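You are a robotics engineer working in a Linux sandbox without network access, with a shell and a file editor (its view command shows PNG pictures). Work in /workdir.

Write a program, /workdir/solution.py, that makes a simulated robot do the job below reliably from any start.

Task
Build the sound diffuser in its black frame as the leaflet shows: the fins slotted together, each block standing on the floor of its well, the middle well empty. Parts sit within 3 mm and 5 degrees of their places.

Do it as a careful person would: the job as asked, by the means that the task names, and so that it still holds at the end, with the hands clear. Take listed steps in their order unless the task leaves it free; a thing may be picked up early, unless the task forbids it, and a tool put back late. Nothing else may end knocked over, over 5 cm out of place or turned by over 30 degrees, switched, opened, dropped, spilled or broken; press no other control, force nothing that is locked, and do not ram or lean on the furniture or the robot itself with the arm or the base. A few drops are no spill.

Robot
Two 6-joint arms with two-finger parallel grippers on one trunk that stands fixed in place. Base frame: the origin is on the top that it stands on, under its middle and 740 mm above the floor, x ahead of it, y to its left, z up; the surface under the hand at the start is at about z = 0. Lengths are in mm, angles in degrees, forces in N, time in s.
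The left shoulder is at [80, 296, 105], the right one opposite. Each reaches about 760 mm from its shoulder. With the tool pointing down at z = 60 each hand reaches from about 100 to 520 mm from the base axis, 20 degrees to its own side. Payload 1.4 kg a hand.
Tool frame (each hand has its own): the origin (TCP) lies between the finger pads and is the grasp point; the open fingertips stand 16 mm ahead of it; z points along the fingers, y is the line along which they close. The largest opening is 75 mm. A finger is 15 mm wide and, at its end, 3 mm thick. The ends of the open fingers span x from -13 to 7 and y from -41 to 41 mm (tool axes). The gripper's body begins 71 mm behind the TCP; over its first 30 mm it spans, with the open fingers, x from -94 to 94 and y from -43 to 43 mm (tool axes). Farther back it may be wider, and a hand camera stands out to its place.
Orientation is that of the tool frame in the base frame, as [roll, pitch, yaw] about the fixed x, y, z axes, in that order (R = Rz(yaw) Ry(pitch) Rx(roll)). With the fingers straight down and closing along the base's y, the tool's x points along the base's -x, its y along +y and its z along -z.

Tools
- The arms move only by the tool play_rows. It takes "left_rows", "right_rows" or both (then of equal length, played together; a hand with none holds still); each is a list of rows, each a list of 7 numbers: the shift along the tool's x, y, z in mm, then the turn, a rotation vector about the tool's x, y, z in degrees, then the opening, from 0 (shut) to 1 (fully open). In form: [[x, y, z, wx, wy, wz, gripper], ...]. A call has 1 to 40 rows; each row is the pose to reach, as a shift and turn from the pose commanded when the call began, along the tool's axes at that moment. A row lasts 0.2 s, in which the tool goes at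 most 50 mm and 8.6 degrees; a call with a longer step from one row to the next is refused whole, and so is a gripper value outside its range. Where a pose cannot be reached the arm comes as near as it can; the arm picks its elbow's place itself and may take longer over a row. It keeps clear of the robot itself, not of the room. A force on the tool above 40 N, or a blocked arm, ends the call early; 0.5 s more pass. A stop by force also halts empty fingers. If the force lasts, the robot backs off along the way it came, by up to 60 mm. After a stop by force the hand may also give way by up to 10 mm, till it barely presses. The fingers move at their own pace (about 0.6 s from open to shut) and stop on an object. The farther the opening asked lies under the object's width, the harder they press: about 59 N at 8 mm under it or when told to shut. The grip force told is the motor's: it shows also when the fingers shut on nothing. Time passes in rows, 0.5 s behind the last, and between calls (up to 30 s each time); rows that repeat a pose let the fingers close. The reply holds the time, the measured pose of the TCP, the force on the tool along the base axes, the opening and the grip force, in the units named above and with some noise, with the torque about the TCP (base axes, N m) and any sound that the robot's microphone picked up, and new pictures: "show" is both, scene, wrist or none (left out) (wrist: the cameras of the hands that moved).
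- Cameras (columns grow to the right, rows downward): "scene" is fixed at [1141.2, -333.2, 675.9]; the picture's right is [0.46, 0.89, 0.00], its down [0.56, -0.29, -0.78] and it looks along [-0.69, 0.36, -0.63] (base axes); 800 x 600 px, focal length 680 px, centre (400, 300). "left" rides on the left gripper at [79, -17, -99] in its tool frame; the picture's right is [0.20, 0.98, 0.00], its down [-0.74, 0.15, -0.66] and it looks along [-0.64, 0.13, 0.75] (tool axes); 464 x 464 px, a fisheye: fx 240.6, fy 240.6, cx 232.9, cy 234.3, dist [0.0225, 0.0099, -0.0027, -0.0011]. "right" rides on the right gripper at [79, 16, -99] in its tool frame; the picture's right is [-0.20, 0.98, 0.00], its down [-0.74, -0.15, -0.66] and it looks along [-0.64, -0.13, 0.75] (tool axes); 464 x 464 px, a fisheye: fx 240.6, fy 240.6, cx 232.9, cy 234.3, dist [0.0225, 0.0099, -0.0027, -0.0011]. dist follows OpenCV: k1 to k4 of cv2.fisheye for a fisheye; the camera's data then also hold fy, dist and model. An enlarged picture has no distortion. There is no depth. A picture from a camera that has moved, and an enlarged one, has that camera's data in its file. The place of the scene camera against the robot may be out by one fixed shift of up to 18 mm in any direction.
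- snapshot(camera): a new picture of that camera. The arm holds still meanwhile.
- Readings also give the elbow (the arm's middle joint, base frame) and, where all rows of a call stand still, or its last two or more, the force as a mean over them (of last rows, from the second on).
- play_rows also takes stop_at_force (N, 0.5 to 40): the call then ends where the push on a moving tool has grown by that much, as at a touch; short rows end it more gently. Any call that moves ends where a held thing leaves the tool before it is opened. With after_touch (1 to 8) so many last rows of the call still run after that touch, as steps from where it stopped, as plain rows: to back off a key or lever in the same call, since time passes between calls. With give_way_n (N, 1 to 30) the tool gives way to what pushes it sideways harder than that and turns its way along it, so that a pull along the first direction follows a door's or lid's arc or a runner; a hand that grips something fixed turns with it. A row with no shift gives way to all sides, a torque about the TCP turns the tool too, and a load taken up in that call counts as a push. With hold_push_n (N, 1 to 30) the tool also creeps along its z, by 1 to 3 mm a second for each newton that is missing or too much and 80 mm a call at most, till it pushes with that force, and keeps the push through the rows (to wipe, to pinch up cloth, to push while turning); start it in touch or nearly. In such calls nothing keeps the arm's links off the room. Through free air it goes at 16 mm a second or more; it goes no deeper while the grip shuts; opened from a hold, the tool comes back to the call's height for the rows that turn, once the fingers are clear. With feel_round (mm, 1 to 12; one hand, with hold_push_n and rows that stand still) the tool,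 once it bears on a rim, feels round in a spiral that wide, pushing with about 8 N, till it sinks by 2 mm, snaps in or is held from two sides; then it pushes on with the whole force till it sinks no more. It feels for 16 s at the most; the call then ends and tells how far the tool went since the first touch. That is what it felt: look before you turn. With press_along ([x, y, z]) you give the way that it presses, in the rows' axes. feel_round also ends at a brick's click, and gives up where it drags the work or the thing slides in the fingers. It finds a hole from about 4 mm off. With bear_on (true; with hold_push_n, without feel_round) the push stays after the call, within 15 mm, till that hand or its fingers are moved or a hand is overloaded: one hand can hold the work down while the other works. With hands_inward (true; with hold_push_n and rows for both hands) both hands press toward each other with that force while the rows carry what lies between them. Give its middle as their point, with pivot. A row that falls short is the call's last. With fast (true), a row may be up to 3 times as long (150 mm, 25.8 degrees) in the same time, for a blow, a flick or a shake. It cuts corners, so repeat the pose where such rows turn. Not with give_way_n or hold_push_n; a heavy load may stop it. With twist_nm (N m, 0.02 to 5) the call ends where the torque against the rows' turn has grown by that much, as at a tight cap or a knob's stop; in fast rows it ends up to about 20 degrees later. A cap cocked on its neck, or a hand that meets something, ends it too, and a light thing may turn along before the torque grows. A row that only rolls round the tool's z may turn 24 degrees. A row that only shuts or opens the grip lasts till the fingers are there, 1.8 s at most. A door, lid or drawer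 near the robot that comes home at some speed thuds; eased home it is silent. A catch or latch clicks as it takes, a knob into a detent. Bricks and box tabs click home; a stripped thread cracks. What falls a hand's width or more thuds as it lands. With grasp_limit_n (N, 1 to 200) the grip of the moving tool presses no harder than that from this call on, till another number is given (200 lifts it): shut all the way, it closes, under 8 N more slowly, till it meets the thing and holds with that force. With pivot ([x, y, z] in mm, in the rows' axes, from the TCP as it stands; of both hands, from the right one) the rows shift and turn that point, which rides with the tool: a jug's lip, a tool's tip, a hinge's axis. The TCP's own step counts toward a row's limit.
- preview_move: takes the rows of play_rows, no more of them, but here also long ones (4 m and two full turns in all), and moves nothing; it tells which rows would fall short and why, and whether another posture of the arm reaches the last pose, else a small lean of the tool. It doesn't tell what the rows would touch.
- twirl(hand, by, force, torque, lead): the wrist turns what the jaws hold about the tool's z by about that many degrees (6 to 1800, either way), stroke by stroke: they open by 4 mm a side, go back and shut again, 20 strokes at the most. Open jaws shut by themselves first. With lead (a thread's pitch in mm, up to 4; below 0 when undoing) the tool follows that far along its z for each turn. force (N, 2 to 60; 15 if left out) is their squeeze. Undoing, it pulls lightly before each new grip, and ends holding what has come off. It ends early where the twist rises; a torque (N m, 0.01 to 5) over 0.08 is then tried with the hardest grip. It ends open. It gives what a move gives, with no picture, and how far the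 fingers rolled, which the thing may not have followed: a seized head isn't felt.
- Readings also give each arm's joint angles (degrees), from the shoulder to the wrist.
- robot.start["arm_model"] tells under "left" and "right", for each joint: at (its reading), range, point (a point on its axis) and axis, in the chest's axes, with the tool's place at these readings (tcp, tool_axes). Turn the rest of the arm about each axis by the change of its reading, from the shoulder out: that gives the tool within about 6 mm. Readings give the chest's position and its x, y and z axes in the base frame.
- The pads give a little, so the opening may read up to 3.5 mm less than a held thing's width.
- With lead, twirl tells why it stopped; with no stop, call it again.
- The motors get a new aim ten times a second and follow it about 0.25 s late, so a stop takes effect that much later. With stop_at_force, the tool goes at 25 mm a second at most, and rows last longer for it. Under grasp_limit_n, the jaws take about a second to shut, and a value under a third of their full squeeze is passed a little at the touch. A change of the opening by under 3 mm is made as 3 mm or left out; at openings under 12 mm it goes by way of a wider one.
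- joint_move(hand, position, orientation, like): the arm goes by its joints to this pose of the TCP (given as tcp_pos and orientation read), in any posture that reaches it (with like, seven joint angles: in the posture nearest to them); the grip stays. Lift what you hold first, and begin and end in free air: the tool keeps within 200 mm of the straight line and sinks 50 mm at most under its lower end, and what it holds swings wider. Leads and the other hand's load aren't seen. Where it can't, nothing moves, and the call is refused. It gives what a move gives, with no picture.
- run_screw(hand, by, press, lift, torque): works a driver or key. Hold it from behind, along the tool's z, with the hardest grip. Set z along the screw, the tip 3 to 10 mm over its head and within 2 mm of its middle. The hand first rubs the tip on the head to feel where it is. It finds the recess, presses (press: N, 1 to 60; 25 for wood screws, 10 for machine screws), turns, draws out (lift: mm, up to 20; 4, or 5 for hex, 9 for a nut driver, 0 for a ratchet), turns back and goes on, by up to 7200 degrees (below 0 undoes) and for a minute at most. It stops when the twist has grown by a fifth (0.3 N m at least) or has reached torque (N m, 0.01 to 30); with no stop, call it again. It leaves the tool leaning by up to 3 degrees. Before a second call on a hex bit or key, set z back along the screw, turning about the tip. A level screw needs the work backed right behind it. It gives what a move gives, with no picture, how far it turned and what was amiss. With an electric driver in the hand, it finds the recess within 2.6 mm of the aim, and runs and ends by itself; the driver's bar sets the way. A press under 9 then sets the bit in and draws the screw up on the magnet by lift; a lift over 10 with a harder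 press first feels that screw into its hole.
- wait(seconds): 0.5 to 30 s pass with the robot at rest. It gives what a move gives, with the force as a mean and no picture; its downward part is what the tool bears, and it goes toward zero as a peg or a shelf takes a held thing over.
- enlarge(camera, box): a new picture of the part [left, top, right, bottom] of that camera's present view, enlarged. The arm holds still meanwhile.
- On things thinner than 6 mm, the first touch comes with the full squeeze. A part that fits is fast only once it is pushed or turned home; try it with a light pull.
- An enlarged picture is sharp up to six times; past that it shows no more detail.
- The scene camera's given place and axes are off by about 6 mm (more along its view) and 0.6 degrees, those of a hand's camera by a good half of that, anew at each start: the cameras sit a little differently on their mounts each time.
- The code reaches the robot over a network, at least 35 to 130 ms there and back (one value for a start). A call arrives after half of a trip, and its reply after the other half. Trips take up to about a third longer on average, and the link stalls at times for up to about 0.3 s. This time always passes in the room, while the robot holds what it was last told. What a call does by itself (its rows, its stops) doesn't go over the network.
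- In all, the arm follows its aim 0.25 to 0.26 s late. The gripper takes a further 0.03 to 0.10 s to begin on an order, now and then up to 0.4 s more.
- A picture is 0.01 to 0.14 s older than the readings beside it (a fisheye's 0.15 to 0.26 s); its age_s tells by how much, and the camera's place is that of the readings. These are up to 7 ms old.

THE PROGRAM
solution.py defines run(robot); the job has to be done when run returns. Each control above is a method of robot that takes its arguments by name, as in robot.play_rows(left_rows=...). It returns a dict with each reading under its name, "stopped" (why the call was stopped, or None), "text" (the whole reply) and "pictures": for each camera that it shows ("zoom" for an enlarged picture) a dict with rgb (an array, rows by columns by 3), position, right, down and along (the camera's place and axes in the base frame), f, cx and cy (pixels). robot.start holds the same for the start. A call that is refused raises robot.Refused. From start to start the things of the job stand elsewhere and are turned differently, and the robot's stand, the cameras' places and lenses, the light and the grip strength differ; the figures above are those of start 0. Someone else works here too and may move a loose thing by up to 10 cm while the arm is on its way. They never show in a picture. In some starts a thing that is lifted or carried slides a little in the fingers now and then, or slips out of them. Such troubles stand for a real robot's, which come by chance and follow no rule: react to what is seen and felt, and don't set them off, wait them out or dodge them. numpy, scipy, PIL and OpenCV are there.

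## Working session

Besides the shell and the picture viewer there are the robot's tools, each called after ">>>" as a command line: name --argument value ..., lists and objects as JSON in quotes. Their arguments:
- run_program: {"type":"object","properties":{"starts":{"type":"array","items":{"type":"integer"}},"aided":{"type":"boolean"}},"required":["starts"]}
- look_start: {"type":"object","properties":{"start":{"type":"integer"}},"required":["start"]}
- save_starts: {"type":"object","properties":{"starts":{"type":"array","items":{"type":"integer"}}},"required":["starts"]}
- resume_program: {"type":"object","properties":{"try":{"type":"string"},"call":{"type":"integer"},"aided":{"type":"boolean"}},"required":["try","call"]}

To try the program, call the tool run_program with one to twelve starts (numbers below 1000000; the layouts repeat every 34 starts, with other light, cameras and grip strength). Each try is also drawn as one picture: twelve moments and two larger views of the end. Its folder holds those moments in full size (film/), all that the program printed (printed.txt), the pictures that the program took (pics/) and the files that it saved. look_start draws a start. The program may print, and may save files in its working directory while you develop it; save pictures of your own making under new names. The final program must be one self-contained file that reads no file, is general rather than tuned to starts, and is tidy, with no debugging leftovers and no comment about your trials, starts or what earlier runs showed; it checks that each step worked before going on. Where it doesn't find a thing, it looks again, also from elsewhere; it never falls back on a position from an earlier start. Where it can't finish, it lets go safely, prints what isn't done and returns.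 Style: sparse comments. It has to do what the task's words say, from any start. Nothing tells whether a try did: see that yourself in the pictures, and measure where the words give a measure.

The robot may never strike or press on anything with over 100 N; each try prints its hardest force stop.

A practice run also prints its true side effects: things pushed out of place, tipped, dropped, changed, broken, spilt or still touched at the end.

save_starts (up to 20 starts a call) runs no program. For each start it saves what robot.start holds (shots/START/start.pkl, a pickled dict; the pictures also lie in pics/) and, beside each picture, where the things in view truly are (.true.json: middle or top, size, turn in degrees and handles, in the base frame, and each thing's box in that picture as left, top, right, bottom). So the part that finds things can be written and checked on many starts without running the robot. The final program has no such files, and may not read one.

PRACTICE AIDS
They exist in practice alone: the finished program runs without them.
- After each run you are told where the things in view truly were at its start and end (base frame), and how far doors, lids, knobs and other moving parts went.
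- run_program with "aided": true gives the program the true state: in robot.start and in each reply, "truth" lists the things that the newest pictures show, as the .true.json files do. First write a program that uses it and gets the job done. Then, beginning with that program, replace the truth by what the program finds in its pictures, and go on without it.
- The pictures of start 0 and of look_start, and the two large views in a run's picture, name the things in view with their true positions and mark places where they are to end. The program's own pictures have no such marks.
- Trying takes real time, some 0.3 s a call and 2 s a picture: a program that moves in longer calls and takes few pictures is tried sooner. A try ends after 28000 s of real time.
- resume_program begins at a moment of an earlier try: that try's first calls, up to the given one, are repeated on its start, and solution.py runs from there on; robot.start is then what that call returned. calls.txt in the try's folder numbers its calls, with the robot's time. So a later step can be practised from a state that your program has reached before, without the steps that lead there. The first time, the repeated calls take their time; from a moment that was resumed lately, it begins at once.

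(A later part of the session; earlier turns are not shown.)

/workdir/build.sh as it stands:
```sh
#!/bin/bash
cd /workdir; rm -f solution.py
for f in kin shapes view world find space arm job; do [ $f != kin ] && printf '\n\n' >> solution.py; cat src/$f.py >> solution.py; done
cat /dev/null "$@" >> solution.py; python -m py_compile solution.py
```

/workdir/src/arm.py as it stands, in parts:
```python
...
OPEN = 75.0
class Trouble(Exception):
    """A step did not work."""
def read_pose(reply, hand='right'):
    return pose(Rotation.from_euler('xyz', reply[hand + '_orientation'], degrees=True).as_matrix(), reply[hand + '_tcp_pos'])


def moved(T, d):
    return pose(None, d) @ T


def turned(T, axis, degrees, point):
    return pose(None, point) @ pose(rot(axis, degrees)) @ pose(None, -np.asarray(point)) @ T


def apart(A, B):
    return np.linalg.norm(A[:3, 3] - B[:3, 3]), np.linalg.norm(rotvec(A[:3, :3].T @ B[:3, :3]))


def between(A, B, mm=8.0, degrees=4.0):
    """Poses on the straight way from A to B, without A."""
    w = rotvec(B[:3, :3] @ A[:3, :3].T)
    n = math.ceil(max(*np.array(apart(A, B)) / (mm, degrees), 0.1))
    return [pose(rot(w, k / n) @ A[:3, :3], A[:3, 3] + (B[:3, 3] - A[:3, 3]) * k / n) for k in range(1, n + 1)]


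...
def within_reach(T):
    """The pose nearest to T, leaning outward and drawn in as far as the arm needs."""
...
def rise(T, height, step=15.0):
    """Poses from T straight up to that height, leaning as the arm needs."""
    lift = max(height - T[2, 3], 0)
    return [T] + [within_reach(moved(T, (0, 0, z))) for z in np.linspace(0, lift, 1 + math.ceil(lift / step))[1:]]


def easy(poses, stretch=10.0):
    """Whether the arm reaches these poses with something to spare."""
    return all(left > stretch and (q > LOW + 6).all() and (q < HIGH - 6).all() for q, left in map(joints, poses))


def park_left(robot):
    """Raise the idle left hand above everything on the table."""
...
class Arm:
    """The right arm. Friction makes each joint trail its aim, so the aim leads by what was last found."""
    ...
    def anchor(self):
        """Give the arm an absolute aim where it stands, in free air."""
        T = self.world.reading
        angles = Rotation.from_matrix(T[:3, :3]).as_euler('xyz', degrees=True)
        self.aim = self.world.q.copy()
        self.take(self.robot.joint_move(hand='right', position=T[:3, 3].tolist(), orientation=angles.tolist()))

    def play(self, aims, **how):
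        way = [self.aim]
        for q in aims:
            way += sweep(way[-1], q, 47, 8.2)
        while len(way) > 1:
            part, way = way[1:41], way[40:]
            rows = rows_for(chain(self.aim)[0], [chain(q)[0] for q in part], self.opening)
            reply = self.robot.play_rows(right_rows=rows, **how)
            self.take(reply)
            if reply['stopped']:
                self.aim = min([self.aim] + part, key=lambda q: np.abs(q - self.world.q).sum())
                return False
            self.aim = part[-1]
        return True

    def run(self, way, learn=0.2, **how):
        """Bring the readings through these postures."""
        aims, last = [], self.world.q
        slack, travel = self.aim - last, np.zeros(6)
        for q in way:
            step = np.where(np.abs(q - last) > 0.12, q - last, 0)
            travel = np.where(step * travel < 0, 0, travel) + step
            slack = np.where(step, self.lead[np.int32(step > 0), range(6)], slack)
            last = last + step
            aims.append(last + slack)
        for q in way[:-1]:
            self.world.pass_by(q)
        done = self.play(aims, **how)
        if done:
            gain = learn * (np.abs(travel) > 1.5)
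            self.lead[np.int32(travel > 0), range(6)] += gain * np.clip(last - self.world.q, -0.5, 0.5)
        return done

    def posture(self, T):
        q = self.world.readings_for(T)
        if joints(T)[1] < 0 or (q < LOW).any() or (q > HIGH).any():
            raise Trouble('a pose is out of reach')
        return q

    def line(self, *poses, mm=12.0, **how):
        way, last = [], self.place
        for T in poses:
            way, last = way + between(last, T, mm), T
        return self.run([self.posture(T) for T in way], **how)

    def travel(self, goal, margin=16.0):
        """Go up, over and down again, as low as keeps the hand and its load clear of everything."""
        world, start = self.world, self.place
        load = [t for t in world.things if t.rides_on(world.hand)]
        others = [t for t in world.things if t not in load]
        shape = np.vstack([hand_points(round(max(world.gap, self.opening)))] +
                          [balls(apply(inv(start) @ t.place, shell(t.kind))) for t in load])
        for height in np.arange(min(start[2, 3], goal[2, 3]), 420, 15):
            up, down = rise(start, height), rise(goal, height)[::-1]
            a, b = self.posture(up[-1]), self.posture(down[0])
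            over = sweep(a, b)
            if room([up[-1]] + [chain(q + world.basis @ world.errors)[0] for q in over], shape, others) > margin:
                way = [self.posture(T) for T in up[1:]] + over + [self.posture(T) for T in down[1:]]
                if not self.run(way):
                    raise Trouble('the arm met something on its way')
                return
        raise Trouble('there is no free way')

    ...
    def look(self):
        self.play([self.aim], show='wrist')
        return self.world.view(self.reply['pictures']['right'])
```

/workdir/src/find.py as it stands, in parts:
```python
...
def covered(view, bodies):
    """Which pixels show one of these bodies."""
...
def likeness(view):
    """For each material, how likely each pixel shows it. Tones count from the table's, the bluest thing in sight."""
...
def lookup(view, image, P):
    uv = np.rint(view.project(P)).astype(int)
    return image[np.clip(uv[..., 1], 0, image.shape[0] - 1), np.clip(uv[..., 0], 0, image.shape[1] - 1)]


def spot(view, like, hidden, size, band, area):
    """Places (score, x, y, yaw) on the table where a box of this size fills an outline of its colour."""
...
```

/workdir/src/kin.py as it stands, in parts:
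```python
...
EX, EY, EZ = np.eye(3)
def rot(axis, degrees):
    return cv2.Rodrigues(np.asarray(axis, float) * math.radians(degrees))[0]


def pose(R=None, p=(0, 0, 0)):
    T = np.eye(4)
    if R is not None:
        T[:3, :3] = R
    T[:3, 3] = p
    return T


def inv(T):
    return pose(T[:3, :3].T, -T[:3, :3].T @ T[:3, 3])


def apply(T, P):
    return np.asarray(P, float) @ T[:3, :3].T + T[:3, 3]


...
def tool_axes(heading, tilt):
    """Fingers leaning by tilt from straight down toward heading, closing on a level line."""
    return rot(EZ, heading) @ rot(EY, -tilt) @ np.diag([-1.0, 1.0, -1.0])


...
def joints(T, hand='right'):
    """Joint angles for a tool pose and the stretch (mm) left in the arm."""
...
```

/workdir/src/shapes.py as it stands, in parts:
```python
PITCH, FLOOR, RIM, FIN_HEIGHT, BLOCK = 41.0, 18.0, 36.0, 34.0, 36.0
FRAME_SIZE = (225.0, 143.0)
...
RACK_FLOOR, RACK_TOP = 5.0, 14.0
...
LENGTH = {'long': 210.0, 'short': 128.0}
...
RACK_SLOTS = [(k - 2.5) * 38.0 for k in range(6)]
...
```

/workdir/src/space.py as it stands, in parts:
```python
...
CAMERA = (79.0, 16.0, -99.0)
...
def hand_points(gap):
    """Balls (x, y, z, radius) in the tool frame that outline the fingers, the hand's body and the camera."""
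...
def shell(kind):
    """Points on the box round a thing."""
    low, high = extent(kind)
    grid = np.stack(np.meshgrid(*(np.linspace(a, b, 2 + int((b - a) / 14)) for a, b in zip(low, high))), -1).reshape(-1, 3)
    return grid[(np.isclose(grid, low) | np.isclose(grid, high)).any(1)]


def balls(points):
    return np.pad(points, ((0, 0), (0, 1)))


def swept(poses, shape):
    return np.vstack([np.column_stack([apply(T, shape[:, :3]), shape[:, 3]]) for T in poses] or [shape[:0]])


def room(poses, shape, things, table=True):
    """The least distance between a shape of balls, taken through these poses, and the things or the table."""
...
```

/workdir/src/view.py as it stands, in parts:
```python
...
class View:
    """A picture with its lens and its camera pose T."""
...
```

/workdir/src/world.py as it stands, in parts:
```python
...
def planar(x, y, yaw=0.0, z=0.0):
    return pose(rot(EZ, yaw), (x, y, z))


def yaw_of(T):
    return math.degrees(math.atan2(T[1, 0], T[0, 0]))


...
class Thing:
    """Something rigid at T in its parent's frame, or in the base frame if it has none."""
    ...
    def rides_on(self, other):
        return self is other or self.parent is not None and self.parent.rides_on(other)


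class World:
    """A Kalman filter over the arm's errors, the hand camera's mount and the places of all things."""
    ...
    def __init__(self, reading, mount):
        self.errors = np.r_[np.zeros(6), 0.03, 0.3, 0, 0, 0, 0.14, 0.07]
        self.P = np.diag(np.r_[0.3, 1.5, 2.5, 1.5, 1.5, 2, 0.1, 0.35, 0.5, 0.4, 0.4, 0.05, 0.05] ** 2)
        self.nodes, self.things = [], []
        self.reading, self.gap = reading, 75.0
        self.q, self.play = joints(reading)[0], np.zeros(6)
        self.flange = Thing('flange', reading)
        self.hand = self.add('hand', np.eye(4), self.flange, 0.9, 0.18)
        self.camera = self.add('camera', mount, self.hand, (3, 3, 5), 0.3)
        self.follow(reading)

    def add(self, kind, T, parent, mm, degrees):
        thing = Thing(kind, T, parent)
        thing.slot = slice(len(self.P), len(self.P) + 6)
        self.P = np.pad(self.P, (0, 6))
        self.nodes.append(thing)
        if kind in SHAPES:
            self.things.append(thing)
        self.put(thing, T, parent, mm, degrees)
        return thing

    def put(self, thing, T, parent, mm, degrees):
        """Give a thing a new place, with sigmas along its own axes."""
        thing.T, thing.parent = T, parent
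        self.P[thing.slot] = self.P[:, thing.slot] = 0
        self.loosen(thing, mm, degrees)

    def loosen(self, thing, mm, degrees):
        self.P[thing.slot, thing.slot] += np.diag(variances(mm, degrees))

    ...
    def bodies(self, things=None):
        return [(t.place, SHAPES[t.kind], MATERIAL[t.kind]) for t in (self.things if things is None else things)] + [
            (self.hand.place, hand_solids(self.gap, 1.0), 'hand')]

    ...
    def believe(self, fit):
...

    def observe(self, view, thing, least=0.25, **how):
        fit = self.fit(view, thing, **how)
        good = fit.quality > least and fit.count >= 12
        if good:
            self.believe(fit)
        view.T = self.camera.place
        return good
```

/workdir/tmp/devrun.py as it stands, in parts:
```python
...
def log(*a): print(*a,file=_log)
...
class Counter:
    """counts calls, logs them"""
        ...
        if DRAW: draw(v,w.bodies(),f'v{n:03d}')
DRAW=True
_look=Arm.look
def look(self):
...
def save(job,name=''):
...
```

```bash
cd /workdir && python - <<'E'
p='/workdir/src/world.py';s=open(p).read()
s=s.replace('''        thing = Thing(kind, T, parent)
        thing.slot = slice(len(self.P), len(self.P) + 6)
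        self.P = np.pad(self.P, (0, 6))
        self.nodes.append(thing)
''','''        thing = Thing(kind, T, parent)
        if not self.spare:
            self.spare.append(slice(len(self.P), len(self.P) + 6))
            self.P = np.pad(self.P, (0, 6))
        thing.slot = self.spare.pop()
        self.nodes.append(thing)
''')
s=s.replace("self.nodes, self.things = [], []","self.nodes, self.things, self.spare = [], [], []")
s=s.replace('''    def put(self''','''    def remove(self, thing):
        self.things.remove(thing)
        self.nodes.remove(thing)
        self.spare.append(thing.slot)

    def put(self''')
a=s.index('    def observe(')
s=s[:a]+'''    def observe(self, view, thing, least=0.25, doubt=None, alone=False):
        """Take in what a picture shows of a thing. With a doubt, it may have moved by so much, if that fits better."""
        fit = self.fit(view, thing, alone)
        if doubt is not None:
            fit = max(fit, self.fit(view, thing, alone, doubt), key=lambda f: f.quality - 0.03 * (f.doubt is not None))
        good = fit.quality > least and fit.count >= 12
        if good:
            self.believe(fit)
        view.T = self.camera.place
        return good
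'''
open(p,'w').write(s)
p='/workdir/src/arm.py';s=open(p).read()
s=s.replace("""                return False
            self.aim = part[-1]
        return True
""","""                raise Trouble(reply['stopped'])
            self.aim = part[-1]
""")
s=s.replace("""        done = self.play(aims, **how)
        if done:
            gain = learn * (np.abs(travel) > 1.5)
            self.lead[np.int32(travel > 0), range(6)] += gain * np.clip(last - self.world.q, -0.5, 0.5)
        return done
""","""        self.play(aims, **how)
        gain = learn * (np.abs(travel) > 1.5)
        self.lead[np.int32(travel > 0), range(6)] += gain * np.clip(last - self.world.q, -0.5, 0.5)
""")
s=s.replace("        return self.run([self.posture(T) for T in way], **how)","        self.run([self.posture(T) for T in way], **how)")
s=s.replace("""                way = [self.posture(T) for T in up[1:]] + over + [self.posture(T) for T in down[1:]]
                if not self.run(way):
                    raise Trouble('the arm met something on its way')
                return
""","""                return self.run([self.posture(T) for T in up[1:]] + over + [self.posture(T) for T in down[1:]])
""")
s=s.replace('''    def travel(self''','''    def lift(self, mm):
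        self.line(*rise(self.place, self.place[2, 3] + mm)[1:], mm=16, learn=0)

    def travel(self''')
open(p,'w').write(s)
E
cat > src/job.py <<'E'
PATTERN = [['padauk', 'maple', 'walnut', 'bamboo', 'padauk'],
           ['bamboo', 'walnut', None, 'padauk', 'maple'],
           ['walnut', 'maple', 'bamboo', 'maple', 'walnut']]
SEATS = ([('long', planar(0, y * PITCH, 0, FLOOR)) for y in (0.5, -0.5)] +
         [('short', planar(x * PITCH, 0, 90, FLOOR)) for x in (1.5, 0.5, -0.5, -1.5)] +
         [(kind, planar((c - 2) * PITCH, (1 - r) * PITCH, 0, FLOOR))
          for kind in HEIGHT for c in range(4, -1, -1) for r in range(3) if PATTERN[r][c] == kind])
LOOKOUTS = [pose(tool_axes(heading, tilt) @ rot(EX, swing), p) for p, heading, tilt, swing in (
    ((330, -190, 270), -65, -20, -28), ((305, -38, 325), -57, -21, -28), ((520, -90, 250), -60, -15, -42))]
# Seen from the rack: where the frame is out of the hand's way, and where a fin is stood for a new grip.
ASIDE, STAND = planar(-280, -200, -12), planar(-275, -325, -8)
GRIP_DEPTH = {'maple': 13.0, 'bamboo': 15.0, 'padauk': 15.0, 'walnut': 22.0}
NUDGED = ((8, 8, 0), (0, 0, 8))


def upright(T, z=0.0):
    return planar(*T[:2, 3], yaw_of(T), z)


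def hold(tilt, x, low):
    """A grip in a thing's own frame: the fingertips stand at x and reach down to the height low."""
    R = tool_axes(0, tilt)
    tips = np.array([(-5, 0, 16), (6, 0, 16)]) @ R.T
    return pose(R, (x - (R @ (-1, 0, 10))[0], 0, low - tips[:, 2].min()))


def way_in(seat):
    """Poses of a block, seen from its seat: leaning, it dips one corner into the well, slides against the fins there and is righted."""
    inner = np.abs(seat[:2, 3]) < (1.5 * PITCH, 0.5 * PITCH)
    side = np.r_[np.where(inner, -1, -np.sign(seat[:2, 3])), 0]
    dip = 29 if inner.any() else 26
    return [moved(turned(np.eye(4), np.cross(EZ, side * np.r_[inner, 0]), lean, side * BLOCK / 2), side * forward + z * EZ)
            for forward, z, lean in ((-2, 44, 5), (-2, dip, 5), (4, dip, 5), (4, 22, 1), (1, 12, 0), (0, -8, 0))]


class Job:
    def __init__(self, robot):
        start = robot.start
        reading, pic = read_pose(start), start['pictures']['right']
        self.world = World(reading, inv(reading) @ View(pic).T)
        self.world.observe(self.world.view(pic), self.world.hand)
        self.arm = Arm(robot, self.world)
        self.frame = self.rack = self.home = None

    def loose(self, *kinds):
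        return [t for t in self.world.things if t.kind in kinds and t.parent in (None, self.rack)]

    def others(self, *things):
        return [t for t in self.world.things if not any(t.rides_on(thing) for thing in things)]

    def missing(self, kind):
        return sum(k == kind for k, _ in SEATS) - sum(t.kind == kind for t in self.world.things)

    def try_out(self, view, kind, T, mm, degrees, least):
        """Add a thing to the world if the picture bears it out."""
        thing = self.world.add(kind, T, None, (mm, mm, 0), (0, 0, degrees))
        if self.world.observe(view, thing, least, alone=True):
            return thing
        self.world.remove(thing)

    def discover(self, view):
        world, like = self.world, likeness(view)
        hidden = covered(view, world.bodies([]))
        if self.frame is None:
            for _, x, y, yaw in spot(view, like['black'], hidden, (*FRAME_SIZE, RIM), 9, (300, 750, -380, 200))[:3]:
                self.frame = self.frame or self.try_out(view, 'frame', planar(x, y, (yaw + 90) % 180 - 90), 20, 5, 0.3)
        if self.rack is None:
            for _, x, y, yaw in spot(view, like['fin'], hidden, (110, 215, 30), 9, (600, 900, -300, 200))[:1]:
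                self.rack = world.add('rack', planar(x, y, (yaw + 90) % 180 - 90), None, (10, 10, 0), (0, 0, 5))
                for y in RACK_SLOTS:
                    world.add('short', planar(0, y, 0, RACK_FLOOR), self.rack, (1, 0.3, 0), 0)
                world.observe(view, self.rack)
        for kind, height in HEIGHT.items():
            if self.missing(kind):
                for score, x, y, yaw in spot(view, like[kind], hidden, (BLOCK, BLOCK, height), 3.5, (50, 700, -380, 300)):
                    if score > 0.52 and self.missing(kind) and room([planar(x, y, yaw)], balls(shell(kind)), world.things, False) > -4:
                        self.try_out(view, kind, planar(x, y, yaw), 5, 8, 0.47)

    def sort_fins(self, view):
        """Tell the long fins in the rack from the short ones by their overhang."""
        like = likeness(view)['fin']
        overhang = [(x, 0, z) for x in (-95, -88, -81, -74) for z in (12, 20, 28)]
        for fin in sorted(self.loose('long', 'short'), key=lambda f: -lookup(view, like, apply(f.place, overhang)).mean())[:2]:
            fin.kind = 'long'

    def survey(self):
        self.arm.lift(max(200 - self.arm.place[2, 3], 20))
        self.arm.anchor()
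        for block in self.loose(*HEIGHT):
            self.world.remove(block)
        for goal in LOOKOUTS:
            self.arm.travel(goal)
            view = self.arm.look()
            self.world.observe(view, self.world.hand)
            for thing in [t for t in self.world.things if t.parent is None]:
                self.world.observe(view, thing, 0.3, NUDGED if thing is self.frame else None)
            self.discover(view)
        if self.home is None:
            self.sort_fins(view)
            self.world.observe(view, self.rack)
            self.home = self.frame.place

    def attach(self, thing):
        """Note that the fingers have squared and centred a thing between them."""
        T = inv(self.arm.place) @ thing.place
        k = np.abs(T[1, :2]).argmax()
        T = turned(T, np.cross(T[:3, k] * np.sign(T[1, k]), EY), math.degrees(1), (0, 0, 10))
        T = moved(T, (0, -T[1, 3], 0))
        across = np.eye(3)[k]
        self.world.put(thing, T, self.world.hand, 1.5 - 1.1 * across, 0.7 + 1.3 * across)

    def check_held(self, view, thing):
        across = np.rint(np.abs(thing.T[1, :3]))
        if not self.world.observe(view, thing, 0.25, (5 * (1 - across), 8 * across)):
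            raise Trouble(f'a {thing.kind} part is not seen in the fingers')

    def carry(self, thing, T):
        """The pose of the hand at which the held thing stands at T."""
        return T @ inv(thing.T)

    def block_grips(self, block, target, way):
        """The best grip on a block, and the turn with which it then goes this way to the target."""
        top, others = HEIGHT[block.kind], self.others(block)
        plans = []
        for tilt in range(0, 50, 5):
            grip = hold(tilt, 0, top - GRIP_DEPTH[block.kind])
            best = []
            for place, steps, gap, wanted in ((block.place, [np.eye(4), planar(0, 0, 0, 30)], 56, 8), (target, way, 44, 3)):
                options = []
                for quarter in (planar(0, 0, 90 * k) for k in range(4)):
                    T = place @ quarter @ grip
                    if easy([place @ step @ quarter @ grip for step in steps]):
                        clear = room(rise(T, T[2, 3] + 110, 22), hand_points(gap), others)
                        q, stretch = joints(T)
                        cost = abs(q[5]) / 8 + abs(q[4] - 90) / 3 + 5 * max(wanted - clear, 0) + max(30 - stretch, 0) / 2
                        options += [(cost, quarter)] if clear > 0 else []
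                best += [min(options, key=lambda o: o[0])] if options else []
            if len(best) == 2:
                (a, first), (b, second) = best
                plans.append((a + b + abs(tilt - 10) / 2, first @ grip, second @ inv(first)))
        if not plans:
            raise Trouble(f'a {block.kind} block is out of reach')
        return min(plans, key=lambda p: p[0])[1:]

    def take_block(self, block, target, way):
        arm = self.arm
        grip, turn = self.block_grips(block, target, way)
        arm.opening = 58
        arm.travel(within_reach(moved(block.place @ grip, (0, 0, 40))))
        if not self.world.observe(arm.look(), block, 0.45, NUDGED):
            raise Trouble(f'a {block.kind} block is not where it was')
        arm.line(moved(block.place @ grip, (0, 0, 22)), block.place @ grip, mm=8)
        if not 30 < arm.grip(0) < 39:
            raise Trouble(f'the fingers missed a {block.kind} block')
        self.attach(block)
        arm.lift(25)
        return turn

    def fin_ways(self, fin):
        """The first hold on a fin in the rack, how far it is drawn out by that hold, and the grip that lifts it."""
        grip = hold(52, 17 - LENGTH[fin.kind] / 2, 13)
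        pull = next(d for d in range(0, 150, 4) if easy([fin.place @ planar(-d, 0) @ grip], 8))
        if not pull:
            return fin.place @ grip, 0, grip
        corner = apply(fin.place, (9 - LENGTH[fin.kind] / 2, 0, FIN_HEIGHT - 8))
        for skew, tilt in itertools.product(range(0, 30, 3), range(66, 50, -1)):
            R = tool_axes(yaw_of(fin.place) + skew, tilt) @ rot(EZ, skew)
            T = pose(R, corner - 16 * R[:, 2])
            if apply(T, CAMERA)[2] > 22 and easy([T], 12):
                return T, pull, grip
        raise Trouble('a fin is out of reach')

    def work_space(self):
        """Balls that fill the room which the frame and the hand need till all fins are in."""
        poses = []
        for fin in self.loose(*LENGTH):
            first, pull, grip = self.fin_ways(fin)
            poses += [moved(T, (-back, 0, 0)) for T in (first, fin.place @ grip) for back in np.arange(pull + 22, 0, -25)]
            poses += [self.rack.place @ STAND @ planar(x, 0) @ grip for x in (-10, 20, 50)]
        way = [self.frame.place] + between(self.frame.place, self.rack.place @ ASIDE, 25, 6)
        cloud = np.vstack([swept(poses, hand_points(24)), swept(way, balls(shell('frame')))])
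        return cloud[cloud[:, 2] - cloud[:, 3] < HEIGHT['walnut'] + 15]

    def make_room(self):
        cloud = self.work_space()
        for block in self.loose(*HEIGHT):
            if room([np.eye(4)], cloud, [block], False) < 8:
                self.set_aside(block, cloud)

    def set_aside(self, block, cloud):
        arm, others, body = self.arm, self.others(block), balls(shell(block.kind))
        spots = [planar(x, y, math.degrees(math.atan2(y + 300, x - 60))) for x in range(190, 420, 15) for y in range(-360, 60, 15)]
        target = max(spots, key=lambda T: min(room([T], body, others, False), room([np.eye(4)], cloud, [Thing(block.kind, T)], False) + 20, 45)
                     - abs(math.dist(T[:2, 3], (60, -300)) - 220) / 100)
        target = target @ self.take_block(block, target, [np.eye(4), planar(0, 0, 0, 25)])
        arm.travel(self.carry(block, moved(target, (0, 0, 25))))
        self.check_held(arm.look(), block)
        arm.line(self.carry(block, moved(target, (0, 0, -2))), mm=6)
        arm.grip(52)
        self.world.put(block, upright(block.place), None, (1.5, 1.5, 0), (0, 0, 2))
        arm.lift(35)

    def move_frame(self):
        """The hand needs the frame's place to get at the rack, so the frame is drawn aside by its wall."""
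        arm, frame, aside = self.arm, self.frame, self.rack.place @ ASIDE
        grips = [planar(0, 6 - FRAME_SIZE[1] / 2) @ hold(tilt, 0, FLOOR + 5) for tilt in range(10, 46, 5)]
        grip = next(g for g in grips if easy([moved(T @ g, (0, 0, z)) for T in (frame.place, aside) for z in (0, 50)]))
        arm.opening = 32
        arm.travel(moved(frame.place @ grip, (0, 0, 45)))
        self.check_frame(arm.look())
        arm.line(moved(frame.place @ grip, (0, 0, 22)), frame.place @ grip, mm=8)
        if not 7 < arm.grip(0) < 15:
            raise Trouble("the fingers missed the frame's wall")
        held = inv(arm.place) @ frame.place
        arm.line(moved(aside, (-4, -9, 0)) @ inv(held), mm=8, learn=0)
        self.world.put(frame, upright(arm.place @ held), None, (4, 4, 0), (0, 0, 4))
        arm.grip(28)
        arm.lift(60)
        self.check_frame(arm.look())

    def check_frame(self, view):
        self.world.loosen(self.frame, (0.4, 0.4, 0), (0, 0, 0.2))
        if not self.world.observe(view, self.frame, 0.35, NUDGED):
            raise Trouble('the frame is not where it was')

    def take_fin(self, fin):
        arm, world = self.arm, self.world
        first, pull, grip = self.fin_ways(fin)
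        arm.opening = 24
        arm.travel(moved(first, (-22, 0, 22)))
        view = arm.look()
        world.observe(view, self.rack)
        if not world.observe(view, fin):
            raise Trouble('a fin is not where it was')
        first, pull, grip = self.fin_ways(fin)
        arm.line(moved(first, (-12, 0, 4)), first, mm=5, learn=0)
        if pull:
            if arm.grip(0, grasp_limit_n=8) < 1.5:
                raise Trouble('the fingers missed a fin')
            start, along = arm.place, fin.place[:3, 0]
            arm.line(moved(start, -(pull + 7) * along), mm=6, learn=0)
            world.put(fin, fin.T @ planar((arm.place - start)[:3, 3] @ along, 0), self.rack, (2, 0.5, 2), (1, 2, 0.5))
            arm.grip(24, grasp_limit_n=200)
            arm.line(moved(fin.place @ grip, (-14, 0, 8)), mm=6, learn=0)
            view = arm.look()
            world.observe(view, self.rack, alone=True)
            world.observe(view, fin)
            arm.line(upright(fin.place, apply(fin.place, (-LENGTH[fin.kind] / 2, 0, 0))[2]) @ grip, mm=5, learn=0)
        if not 1.5 < arm.grip(0) < 6:
            raise Trouble('the fingers missed a fin')
        self.attach(fin)
        arm.line(moved(arm.place, (-20, 0, 50)), learn=0)

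    def regrip(self, fin, seat):
        """Stand the fin on the table and slide the fingers, barely open, to its middle."""
        arm, stand = self.arm, self.rack.place @ STAND
        grips = [hold(tilt, 0, FIN_HEIGHT - 14) for tilt in range(10, 46, 2)]
        grip = next(g for g in grips if easy([moved(T @ g, (0, 0, z)) for T in (stand, self.frame.place @ seat) for z in (0, 55)]))
        arm.travel(self.carry(fin, moved(stand, (0, 0, 30))))
        self.check_held(arm.look(), fin)
        arm.line(self.carry(fin, moved(stand, (0, 0, -1))), mm=5)
        arm.grip(13)
        self.world.put(fin, upright(fin.place), None, (2, 2, 0), (0, 0, 1))
        arm.line(moved(fin.place @ grip, (-15, 0, -6)), fin.place @ grip, mm=6)
        if not 1.5 < arm.grip(0) < 6:
            raise Trouble('the fingers lost a fin')
        self.attach(fin)
        self.world.loosen(fin, (3, 0, 0), 0)
        arm.lift(30)

    def off_seat(self, thing, seat):
        """The pose of a thing as seen from its seat."""
        return inv(self.frame.place @ seat) @ thing.place

    def watch(self, thing):
        view = self.arm.look()
        self.check_frame(view)
        self.check_held(view, thing)

    def seat_fin(self, fin, seat):
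        """Dip the near end into its groove, draw it against the groove's back, level the fin and push it down."""
        arm, half = self.arm, LENGTH[fin.kind] / 2
        lean, clear, dip, back = (3, 24, 12, 2) if fin.kind == 'long' else (6, 41, 19, 1.2)

        def at(x, z, pitch):
            return self.carry(fin, self.frame.place @ seat @ pose(rot(EY, -pitch), (x, 0, z)))

        arm.travel(at(back, clear + 16, lean), 10)
        for _ in range(4):
            self.watch(fin)
            arm.line(at(back, clear + 4, lean), at(back, dip, lean), mm=4, learn=0)
            self.watch(fin)
            arm.line(at(-5, dip, lean), at(-4, 9, 0), at(0, -9, 0), mm=2.5, learn=0)
            self.watch(fin)
            if max(apply(self.off_seat(fin, seat), [(-half, 0, 0), (half, 0, 0)])[:, 2]) < 4:
                break
            arm.line(moved(arm.place, (0, 0, 20)), at(back, clear + 16, lean), mm=8)
        else:
            raise Trouble('a fin does not go in')
        arm.line(at(0, 0, 0), learn=0)
        arm.grip(16)
        self.world.put(fin, seat, self.frame, (0.3, 0.2, 0.3), (0.5, 0.2, 0.1))
        arm.lift(40)

    def seat_block(self, block, seat, turn):
        arm, way = self.arm, way_in(seat)
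        beside = [HEIGHT[t.kind] for t in self.world.things
                  if t.parent is self.frame and t.kind in HEIGHT and math.dist(t.T[:2, 3], seat[:2, 3]) < 1.2 * PITCH]

        def at(step):
            return self.carry(block, self.frame.place @ seat @ step @ turn)

        above = planar(0, 0, 0, max(beside + [44]) + 12)
        arm.travel(within_reach(at(above)), 10)
        for _ in range(4):
            self.watch(block)
            arm.line(within_reach(at(moved(above, (0, 0, -6)))), at(way[0]), mm=6, learn=0)
            self.watch(block)
            arm.line(*map(at, way[1:]), mm=2.5, learn=0)
            self.watch(block)
            if self.off_seat(block, seat)[2, 3] < 3:
                break
            arm.line(moved(arm.place, (0, 0, 20)), within_reach(at(above)), mm=8)
        else:
            raise Trouble(f'a {block.kind} block does not go in')
        arm.line(at(np.eye(4)), learn=0)
        arm.grip(46)
        self.world.put(block, seat, self.frame, (0.3, 0.3, 0.3), 0.4)
        arm.lift(40)

    def fill(self, kind, seat):
        if not self.loose(kind):
            raise Trouble(f'no {kind} part is to be seen')
        if kind in LENGTH:
            self.make_room()
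            mm, degrees = apart(self.frame.place, self.rack.place @ ASIDE)
            if mm > 22 or degrees > 7:
                self.move_frame()
            fin = min(self.loose(kind), key=lambda f: f.place[1, 3])
            self.take_fin(fin)
            self.regrip(fin, seat)
            self.seat_fin(fin, seat)
        else:
            block = min(self.loose(kind), key=lambda b: math.dist(b.place[:2, 3], (60, -300)))
            self.seat_block(block, seat, self.take_block(block, self.frame.place @ seat, way_in(seat)))

    def push_back(self):
        """Push the finished diffuser back to its place, with both fingertips on its wall."""
        arm, frame = self.arm, self.frame
        push = planar(0, -FRAME_SIZE[1] / 2 - 8, 90) @ hold(46, 0, 10)
        arm.opening = OPEN
        for _ in range(3):
            mm, degrees = apart(frame.place, self.home)
            if mm < 30 and degrees < 20:
                return
            arm.travel(moved(frame.place @ planar(0, -25) @ push, (0, 0, 25)))
            self.check_frame(arm.look())
            arm.line(frame.place @ planar(0, -12) @ push, frame.place @ push, self.home @ planar(0, 18) @ push, mm=8, learn=0)
            self.world.put(frame, upright(arm.place @ inv(push)), None, (8, 8, 0), (0, 0, 6))
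            arm.line(moved(frame.place @ planar(0, -40) @ push, (0, 0, 30)), learn=0)
            self.check_frame(arm.look())

    def work(self):
        park_left(self.arm.robot)
        self.survey()
        for kind, seat in SEATS:
            for attempt in range(3):
                try:
                    self.fill(kind, seat)
                    break
                except Trouble as trouble:
                    self.recover(trouble)
            else:
                raise Trouble('gave up')
        self.push_back()
        self.arm.travel(LOOKOUTS[0])
E
python - <<'E'
p='/workdir/tmp/devrun.py';s=open(p).read()
s=s.replace("DRAW=True","DRAW=True\nimport collections")
s+='''
_fill=Job.fill
def fill(self,kind,seat):
    _J.append(seat);log(f'=== fill {kind} {seat[:2,3]}');_fill(self,kind,seat);save(self,'in')
Job.fill=fill
_survey=Job.survey
def survey(self):
    _survey(self);log('=== survey',collections.Counter(t.kind for t in self.world.things).most_common(),self.world.errors[:6]);save(self,'survey')
Job.survey=survey
_aside=Job.set_aside
def set_aside(self,b,c):
    p=b.place[:2,3];_aside(self,b,c);log('=== aside',b.kind,p,b.place[:2,3])
Job.set_aside=set_aside
'''
open(p,'w').write(s)
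E
cat > tmp/exp9.py <<'E'
def recover(self,trouble):
    log('!!! TROUBLE',trouble);log(self.arm.reply['text'][:300].replace('\n',' | ') if self.arm.reply['stopped'] else '');print('trouble at',self.arm.robot.n,trouble);save(self,'trouble')
    self.arm.robot.snapshot(camera='scene')
    held=[t for t in self.world.things if t.parent is self.world.hand]
    if held and self.world.gap>1.5: raise Trouble('holding')
    for t in held: self.world.remove(t)
    self.arm.grip(40,grasp_limit_n=200)
    self.survey();self.arm.robot.snapshot(camera='scene')
    if any(self.missing(k) for k,_ in SEATS): raise Trouble('lost')
Job.recover=recover
def main(robot):
    job=Job(Counter(robot));job.work();job.arm.look();log('=== DONE')
E
./build.sh tmp/devrun.py tmp/exp9.py
```

```text
(no output)
```

>>> run_program --starts '[1,2,3,5]'

```text
start 1: the program ran to its end; ended at 0 s after 0 calls; force stops 0; side effects: none; picture: runs/021_start1/film.png
truly, at the start (base frame, mm): diffuser frame middle [513.0, -19.0, 18.0], turned -5.0 degrees; long fin middle [760.0, 37.0, 22.0], turned 0.0 degrees; long fin middle [760.0, 75.0, 22.0], turned 0.0 degrees; short fin middle [760.0, -115.0, 22.0], turned 0.0 degrees; short fin middle [760.0, -77.0, 22.0], turned 0.0 degrees; short fin middle [760.0, -39.0, 22.0], turned 0.0 degrees; short fin middle [760.0, -1.0, 22.0], turned 0.0 degrees; maple diffuser block middle [310.0, -174.0, 25.0], turned 34.0 degrees; maple diffuser block middle [245.0, -181.0, 25.0], turned 0.0 degrees; maple diffuser block middle [173.0, -186.0, 25.0], turned 22.0 degrees; maple diffuser block middle [324.0, -103.0, 25.0], turned 17.0 degrees; bamboo diffuser block middle [273.0, -44.0, 34.0], turned -5.0 degrees; bamboo diffuser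 block middle [270.0, 88.0, 34.0], turned -35.0 degrees; bamboo diffuser block middle [123.0, -122.0, 34.0], turned -20.0 degrees; padauk diffuser block middle [338.0, 21.0, 43.0], turned -2.0 degrees; padauk diffuser block middle [280.0, 20.0, 43.0], turned -1.0 degrees
truly, at the end (base frame, mm): diffuser frame middle [513.0, -19.0, 18.0], turned -5.0 degrees; long fin middle [760.0, 37.0, 22.0], turned 0.0 degrees; long fin middle [760.0, 75.0, 22.0], turned 0.0 degrees; short fin middle [760.0, -115.0, 22.0], turned 0.0 degrees; short fin middle [760.0, -77.0, 22.0], turned 0.0 degrees; short fin middle [760.0, -39.0, 22.0], turned 0.0 degrees; short fin middle [760.0, -1.0, 22.0], turned 0.0 degrees; maple diffuser block middle [310.0, -174.0, 25.0], turned 34.0 degrees; maple diffuser block middle [245.0, -181.0, 25.0], turned 0.0 degrees; maple diffuser block middle [173.0, -186.0, 25.0], turned 22.0 degrees; maple diffuser block middle [324.0, -103.0, 25.0], turned 17.0 degrees; bamboo diffuser block middle [273.0, -44.0, 34.0], turned -5.0 degrees; bamboo diffuser block middle [270.0, 88.0, 34.0], turned -35.0 degrees; bamboo diffuser block middle [123.0, -122.0, 34.0], turned -20.0 degrees; padauk diffuser block middle [338.0, 21.0, 43.0], turned -2.0 degrees; padauk diffuser block middle [280.0, 20.0, 43.0], turned -1.0 degrees
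ne 1357, in main
    job=Job(Counter(robot));job.work();job.arm.look();log('=== DONE')
  File "solution.py", line 917, in __init__
    self.world.observe(self.world.view(pic), self.world.hand)
    ~~~~~~~~~~~~~~~~~~^^^^^^^^^^^^^^^^^^^^^^^^^^^^^^^^^^^^^^^
  File "solution.py", line 582, in observe
    fit = self.fit(view, thing, alone)
TypeError: fit() takes 3 positional arguments but 4 were given

start 2: the program ran to its end; ended at 0 s after 0 calls; force stops 0; side effects: none; picture: runs/021_start2/film.png
truly, at the start (base frame, mm): diffuser frame middle [499.0, -57.0, 18.0], turned -24.0 degrees; long fin middle [760.0, 37.0, 22.0], turned 0.0 degrees; long fin middle [760.0, 75.0, 22.0], turned 0.0 degrees; short fin middle [760.0, -115.0, 22.0], turned 0.0 degrees; short fin middle [760.0, -77.0, 22.0], turned 0.0 degrees; short fin middle [760.0, -39.0, 22.0], turned 0.0 degrees; short fin middle [760.0, -1.0, 22.0], turned 0.0 degrees; maple diffuser block middle [386.0, -212.0, 25.0], turned 22.0 degrees; maple diffuser block middle [267.0, -203.0, 25.0], turned -11.0 degrees; maple diffuser block middle [220.0, -137.0, 25.0], turned -14.0 degrees; maple diffuser block middle [329.0, -20.0, 25.0], turned 14.0 degrees; bamboo diffuser block middle [270.0, -52.0, 34.0], turned 0.0 degrees; bamboo diffuser block middle [184.0, -17.0, 34.0], turned 18.0 degrees; bamboo diffuser block middle [127.0, -152.0, 34.0], turned -20.0 degrees; padauk diffuser block middle [319.0, 42.0, 43.0], turned 7.0 degrees; padauk diffuser block middle [253.0, 28.0, 43.0], turned 4.0 degrees
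truly, at the end (base frame, mm): diffuser frame middle [499.0, -57.0, 18.0], turned -24.0 degrees; long fin middle [760.0, 37.0, 22.0], turned 0.0 degrees; long fin middle [760.0, 75.0, 22.0], turned 0.0 degrees; short fin middle [760.0, -115.0, 22.0], turned 0.0 degrees; short fin middle [760.0, -77.0, 22.0], turned 0.0 degrees; short fin middle [760.0, -39.0, 22.0], turned 0.0 degrees; short fin middle [760.0, -1.0, 22.0], turned 0.0 degrees; maple diffuser block middle [386.0, -212.0, 25.0], turned 22.0 degrees; maple diffuser block middle [267.0, -203.0, 25.0], turned -11.0 degrees; maple diffuser block middle [220.0, -137.0, 25.0], turned -14.0 degrees; maple diffuser block middle [329.0, -20.0, 25.0], turned 14.0 degrees; bamboo diffuser block middle [270.0, -52.0, 34.0], turned 0.0 degrees; bamboo diffuser block middle [184.0, -17.0, 34.0], turned 18.0 degrees; bamboo diffuser block middle [127.0, -152.0, 34.0], turned -20.0 degrees; padauk diffuser block middle [319.0, 42.0, 43.0], turned 7.0 degrees; padauk diffuser block middle [253.0, 28.0, 43.0], turned 4.0 degrees
ne 1357, in main
    job=Job(Counter(robot));job.work();job.arm.look();log('=== DONE')
  File "solution.py", line 917, in __init__
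    self.world.observe(self.world.view(pic), self.world.hand)
    ~~~~~~~~~~~~~~~~~~^^^^^^^^^^^^^^^^^^^^^^^^^^^^^^^^^^^^^^^
  File "solution.py", line 582, in observe
    fit = self.fit(view, thing, alone)
TypeError: fit() takes 3 positional arguments but 4 were given

start 3: the program ran to its end; ended at 0 s after 0 calls; force stops 0; side effects: none; picture: runs/021_start3/film.png
truly, at the start (base frame, mm): diffuser frame middle [515.0, -78.0, 18.0], turned -8.0 degrees; long fin middle [760.0, 37.0, 22.0], turned 0.0 degrees; long fin middle [760.0, 75.0, 22.0], turned 0.0 degrees; short fin middle [760.0, -115.0, 22.0], turned 0.0 degrees; short fin middle [760.0, -77.0, 22.0], turned 0.0 degrees; short fin middle [760.0, -39.0, 22.0], turned 0.0 degrees; short fin middle [760.0, -1.0, 22.0], turned 0.0 degrees; maple diffuser block middle [345.0, -199.0, 25.0], turned 19.0 degrees; maple diffuser block middle [262.0, -204.0, 25.0], turned 14.0 degrees; maple diffuser block middle [331.0, -140.0, 25.0], turned -1.0 degrees; maple diffuser block middle [350.0, -75.0, 25.0], turned 10.0 degrees; bamboo diffuser block middle [268.0, -27.0, 34.0], turned -3.0 degrees; bamboo diffuser block middle [210.0, -44.0, 34.0], turned 0.0 degrees; bamboo diffuser block middle [106.0, -127.0, 34.0], turned 29.0 degrees; padauk diffuser block middle [327.0, 48.0, 43.0], turned -7.0 degrees; padauk diffuser block middle [259.0, 54.0, 43.0], turned -10.0 degrees
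truly, at the end (base frame, mm): diffuser frame middle [515.0, -78.0, 18.0], turned -8.0 degrees; long fin middle [760.0, 37.0, 22.0], turned 0.0 degrees; long fin middle [760.0, 75.0, 22.0], turned 0.0 degrees; short fin middle [760.0, -115.0, 22.0], turned 0.0 degrees; short fin middle [760.0, -77.0, 22.0], turned 0.0 degrees; short fin middle [760.0, -39.0, 22.0], turned 0.0 degrees; short fin middle [760.0, -1.0, 22.0], turned 0.0 degrees; maple diffuser block middle [345.0, -199.0, 25.0], turned 19.0 degrees; maple diffuser block middle [262.0, -204.0, 25.0], turned 14.0 degrees; maple diffuser block middle [331.0, -140.0, 25.0], turned -1.0 degrees; maple diffuser block middle [350.0, -75.0, 25.0], turned 10.0 degrees; bamboo diffuser block middle [268.0, -27.0, 34.0], turned -3.0 degrees; bamboo diffuser block middle [210.0, -44.0, 34.0], turned 0.0 degrees; bamboo diffuser block middle [106.0, -127.0, 34.0], turned 29.0 degrees; padauk diffuser block middle [327.0, 48.0, 43.0], turned -7.0 degrees; padauk diffuser block middle [259.0, 54.0, 43.0], turned -10.0 degrees
ne 1357, in main
    job=Job(Counter(robot));job.work();job.arm.look();log('=== DONE')
  File "solution.py", line 917, in __init__
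    self.world.observe(self.world.view(pic), self.world.hand)
    ~~~~~~~~~~~~~~~~~~^^^^^^^^^^^^^^^^^^^^^^^^^^^^^^^^^^^^^^^
  File "solution.py", line 582, in observe
    fit = self.fit(view, thing, alone)
TypeError: fit() takes 3 positional arguments but 4 were given

start 5: the program ran to its end; ended at 0 s after 0 calls; force stops 0; side effects: none; picture: runs/021_start5/film.png
truly, at the start (base frame, mm): diffuser frame middle [489.0, -33.0, 18.0], turned -2.0 degrees; long fin middle [760.0, 37.0, 22.0], turned 0.0 degrees; long fin middle [760.0, 75.0, 22.0], turned 0.0 degrees; short fin middle [760.0, -115.0, 22.0], turned 0.0 degrees; short fin middle [760.0, -77.0, 22.0], turned 0.0 degrees; short fin middle [760.0, -39.0, 22.0], turned 0.0 degrees; short fin middle [760.0, -1.0, 22.0], turned 0.0 degrees; maple diffuser block middle [430.0, -169.0, 25.0], turned 32.0 degrees; maple diffuser block middle [289.0, -106.0, 25.0], turned 15.0 degrees; maple diffuser block middle [297.0, -236.0, 25.0], turned 35.0 degrees; maple diffuser block middle [329.0, -21.0, 25.0], turned -7.0 degrees; bamboo diffuser block middle [243.0, 50.0, 34.0], turned 19.0 degrees; bamboo diffuser block middle [225.0, -51.0, 34.0], turned -6.0 degrees; bamboo diffuser block middle [132.0, -155.0, 34.0], turned -23.0 degrees; padauk diffuser block middle [425.0, 129.0, 43.0], turned 4.0 degrees; padauk diffuser block middle [328.0, 41.0, 43.0], turned 17.0 degrees
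truly, at the end (base frame, mm): diffuser frame middle [489.0, -33.0, 18.0], turned -2.0 degrees; long fin middle [760.0, 37.0, 22.0], turned 0.0 degrees; long fin middle [760.0, 75.0, 22.0], turned 0.0 degrees; short fin middle [760.0, -115.0, 22.0], turned 0.0 degrees; short fin middle [760.0, -77.0, 22.0], turned 0.0 degrees; short fin middle [760.0, -39.0, 22.0], turned 0.0 degrees; short fin middle [760.0, -1.0, 22.0], turned 0.0 degrees; maple diffuser block middle [430.0, -169.0, 25.0], turned 32.0 degrees; maple diffuser block middle [289.0, -106.0, 25.0], turned 15.0 degrees; maple diffuser block middle [297.0, -236.0, 25.0], turned 35.0 degrees; maple diffuser block middle [329.0, -21.0, 25.0], turned -7.0 degrees; bamboo diffuser block middle [243.0, 50.0, 34.0], turned 19.0 degrees; bamboo diffuser block middle [225.0, -51.0, 34.0], turned -6.0 degrees; bamboo diffuser block middle [132.0, -155.0, 34.0], turned -23.0 degrees; padauk diffuser block middle [425.0, 129.0, 43.0], turned 4.0 degrees; padauk diffuser block middle [328.0, 41.0, 43.0], turned 17.0 degrees
ne 1357, in main
    job=Job(Counter(robot));job.work();job.arm.look();log('=== DONE')
  File "solution.py", line 917, in __init__
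    self.world.observe(self.world.view(pic), self.world.hand)
    ~~~~~~~~~~~~~~~~~~^^^^^^^^^^^^^^^^^^^^^^^^^^^^^^^^^^^^^^^
  File "solution.py", line 582, in observe
    fit = self.fit(view, thing, alone)
TypeError: fit() takes 3 positional arguments but 4 were given
```

```bash
cd /workdir; for d in $(ls -d runs/* | tail -4); do echo $d; grep -c "=== saved.* in" $d/log.txt; grep "TROUBLE\|aside\|survey \[\|DONE\|^real\|Error" $d/log.txt | cut -c1-220; done
```

```text
runs/021_start1
0
    job=Job(Counter(robot));job.work();job.arm.look();log('=== DONE')
TypeError: fit() takes 3 positional arguments but 4 were given
real 0.00890207290649414 cpu 0.40619239
runs/021_start2
0
    job=Job(Counter(robot));job.work();job.arm.look();log('=== DONE')
TypeError: fit() takes 3 positional arguments but 4 were given
real 0.012561321258544922 cpu 0.47920788
runs/021_start3
0
    job=Job(Counter(robot));job.work();job.arm.look();log('=== DONE')
TypeError: fit() takes 3 positional arguments but 4 were given
real 0.012180328369140625 cpu 0.44536413
runs/021_start5
0
    job=Job(Counter(robot));job.work();job.arm.look();log('=== DONE')
TypeError: fit() takes 3 positional arguments but 4 were given
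real 0.02986311912536621 cpu 0.38880711
```

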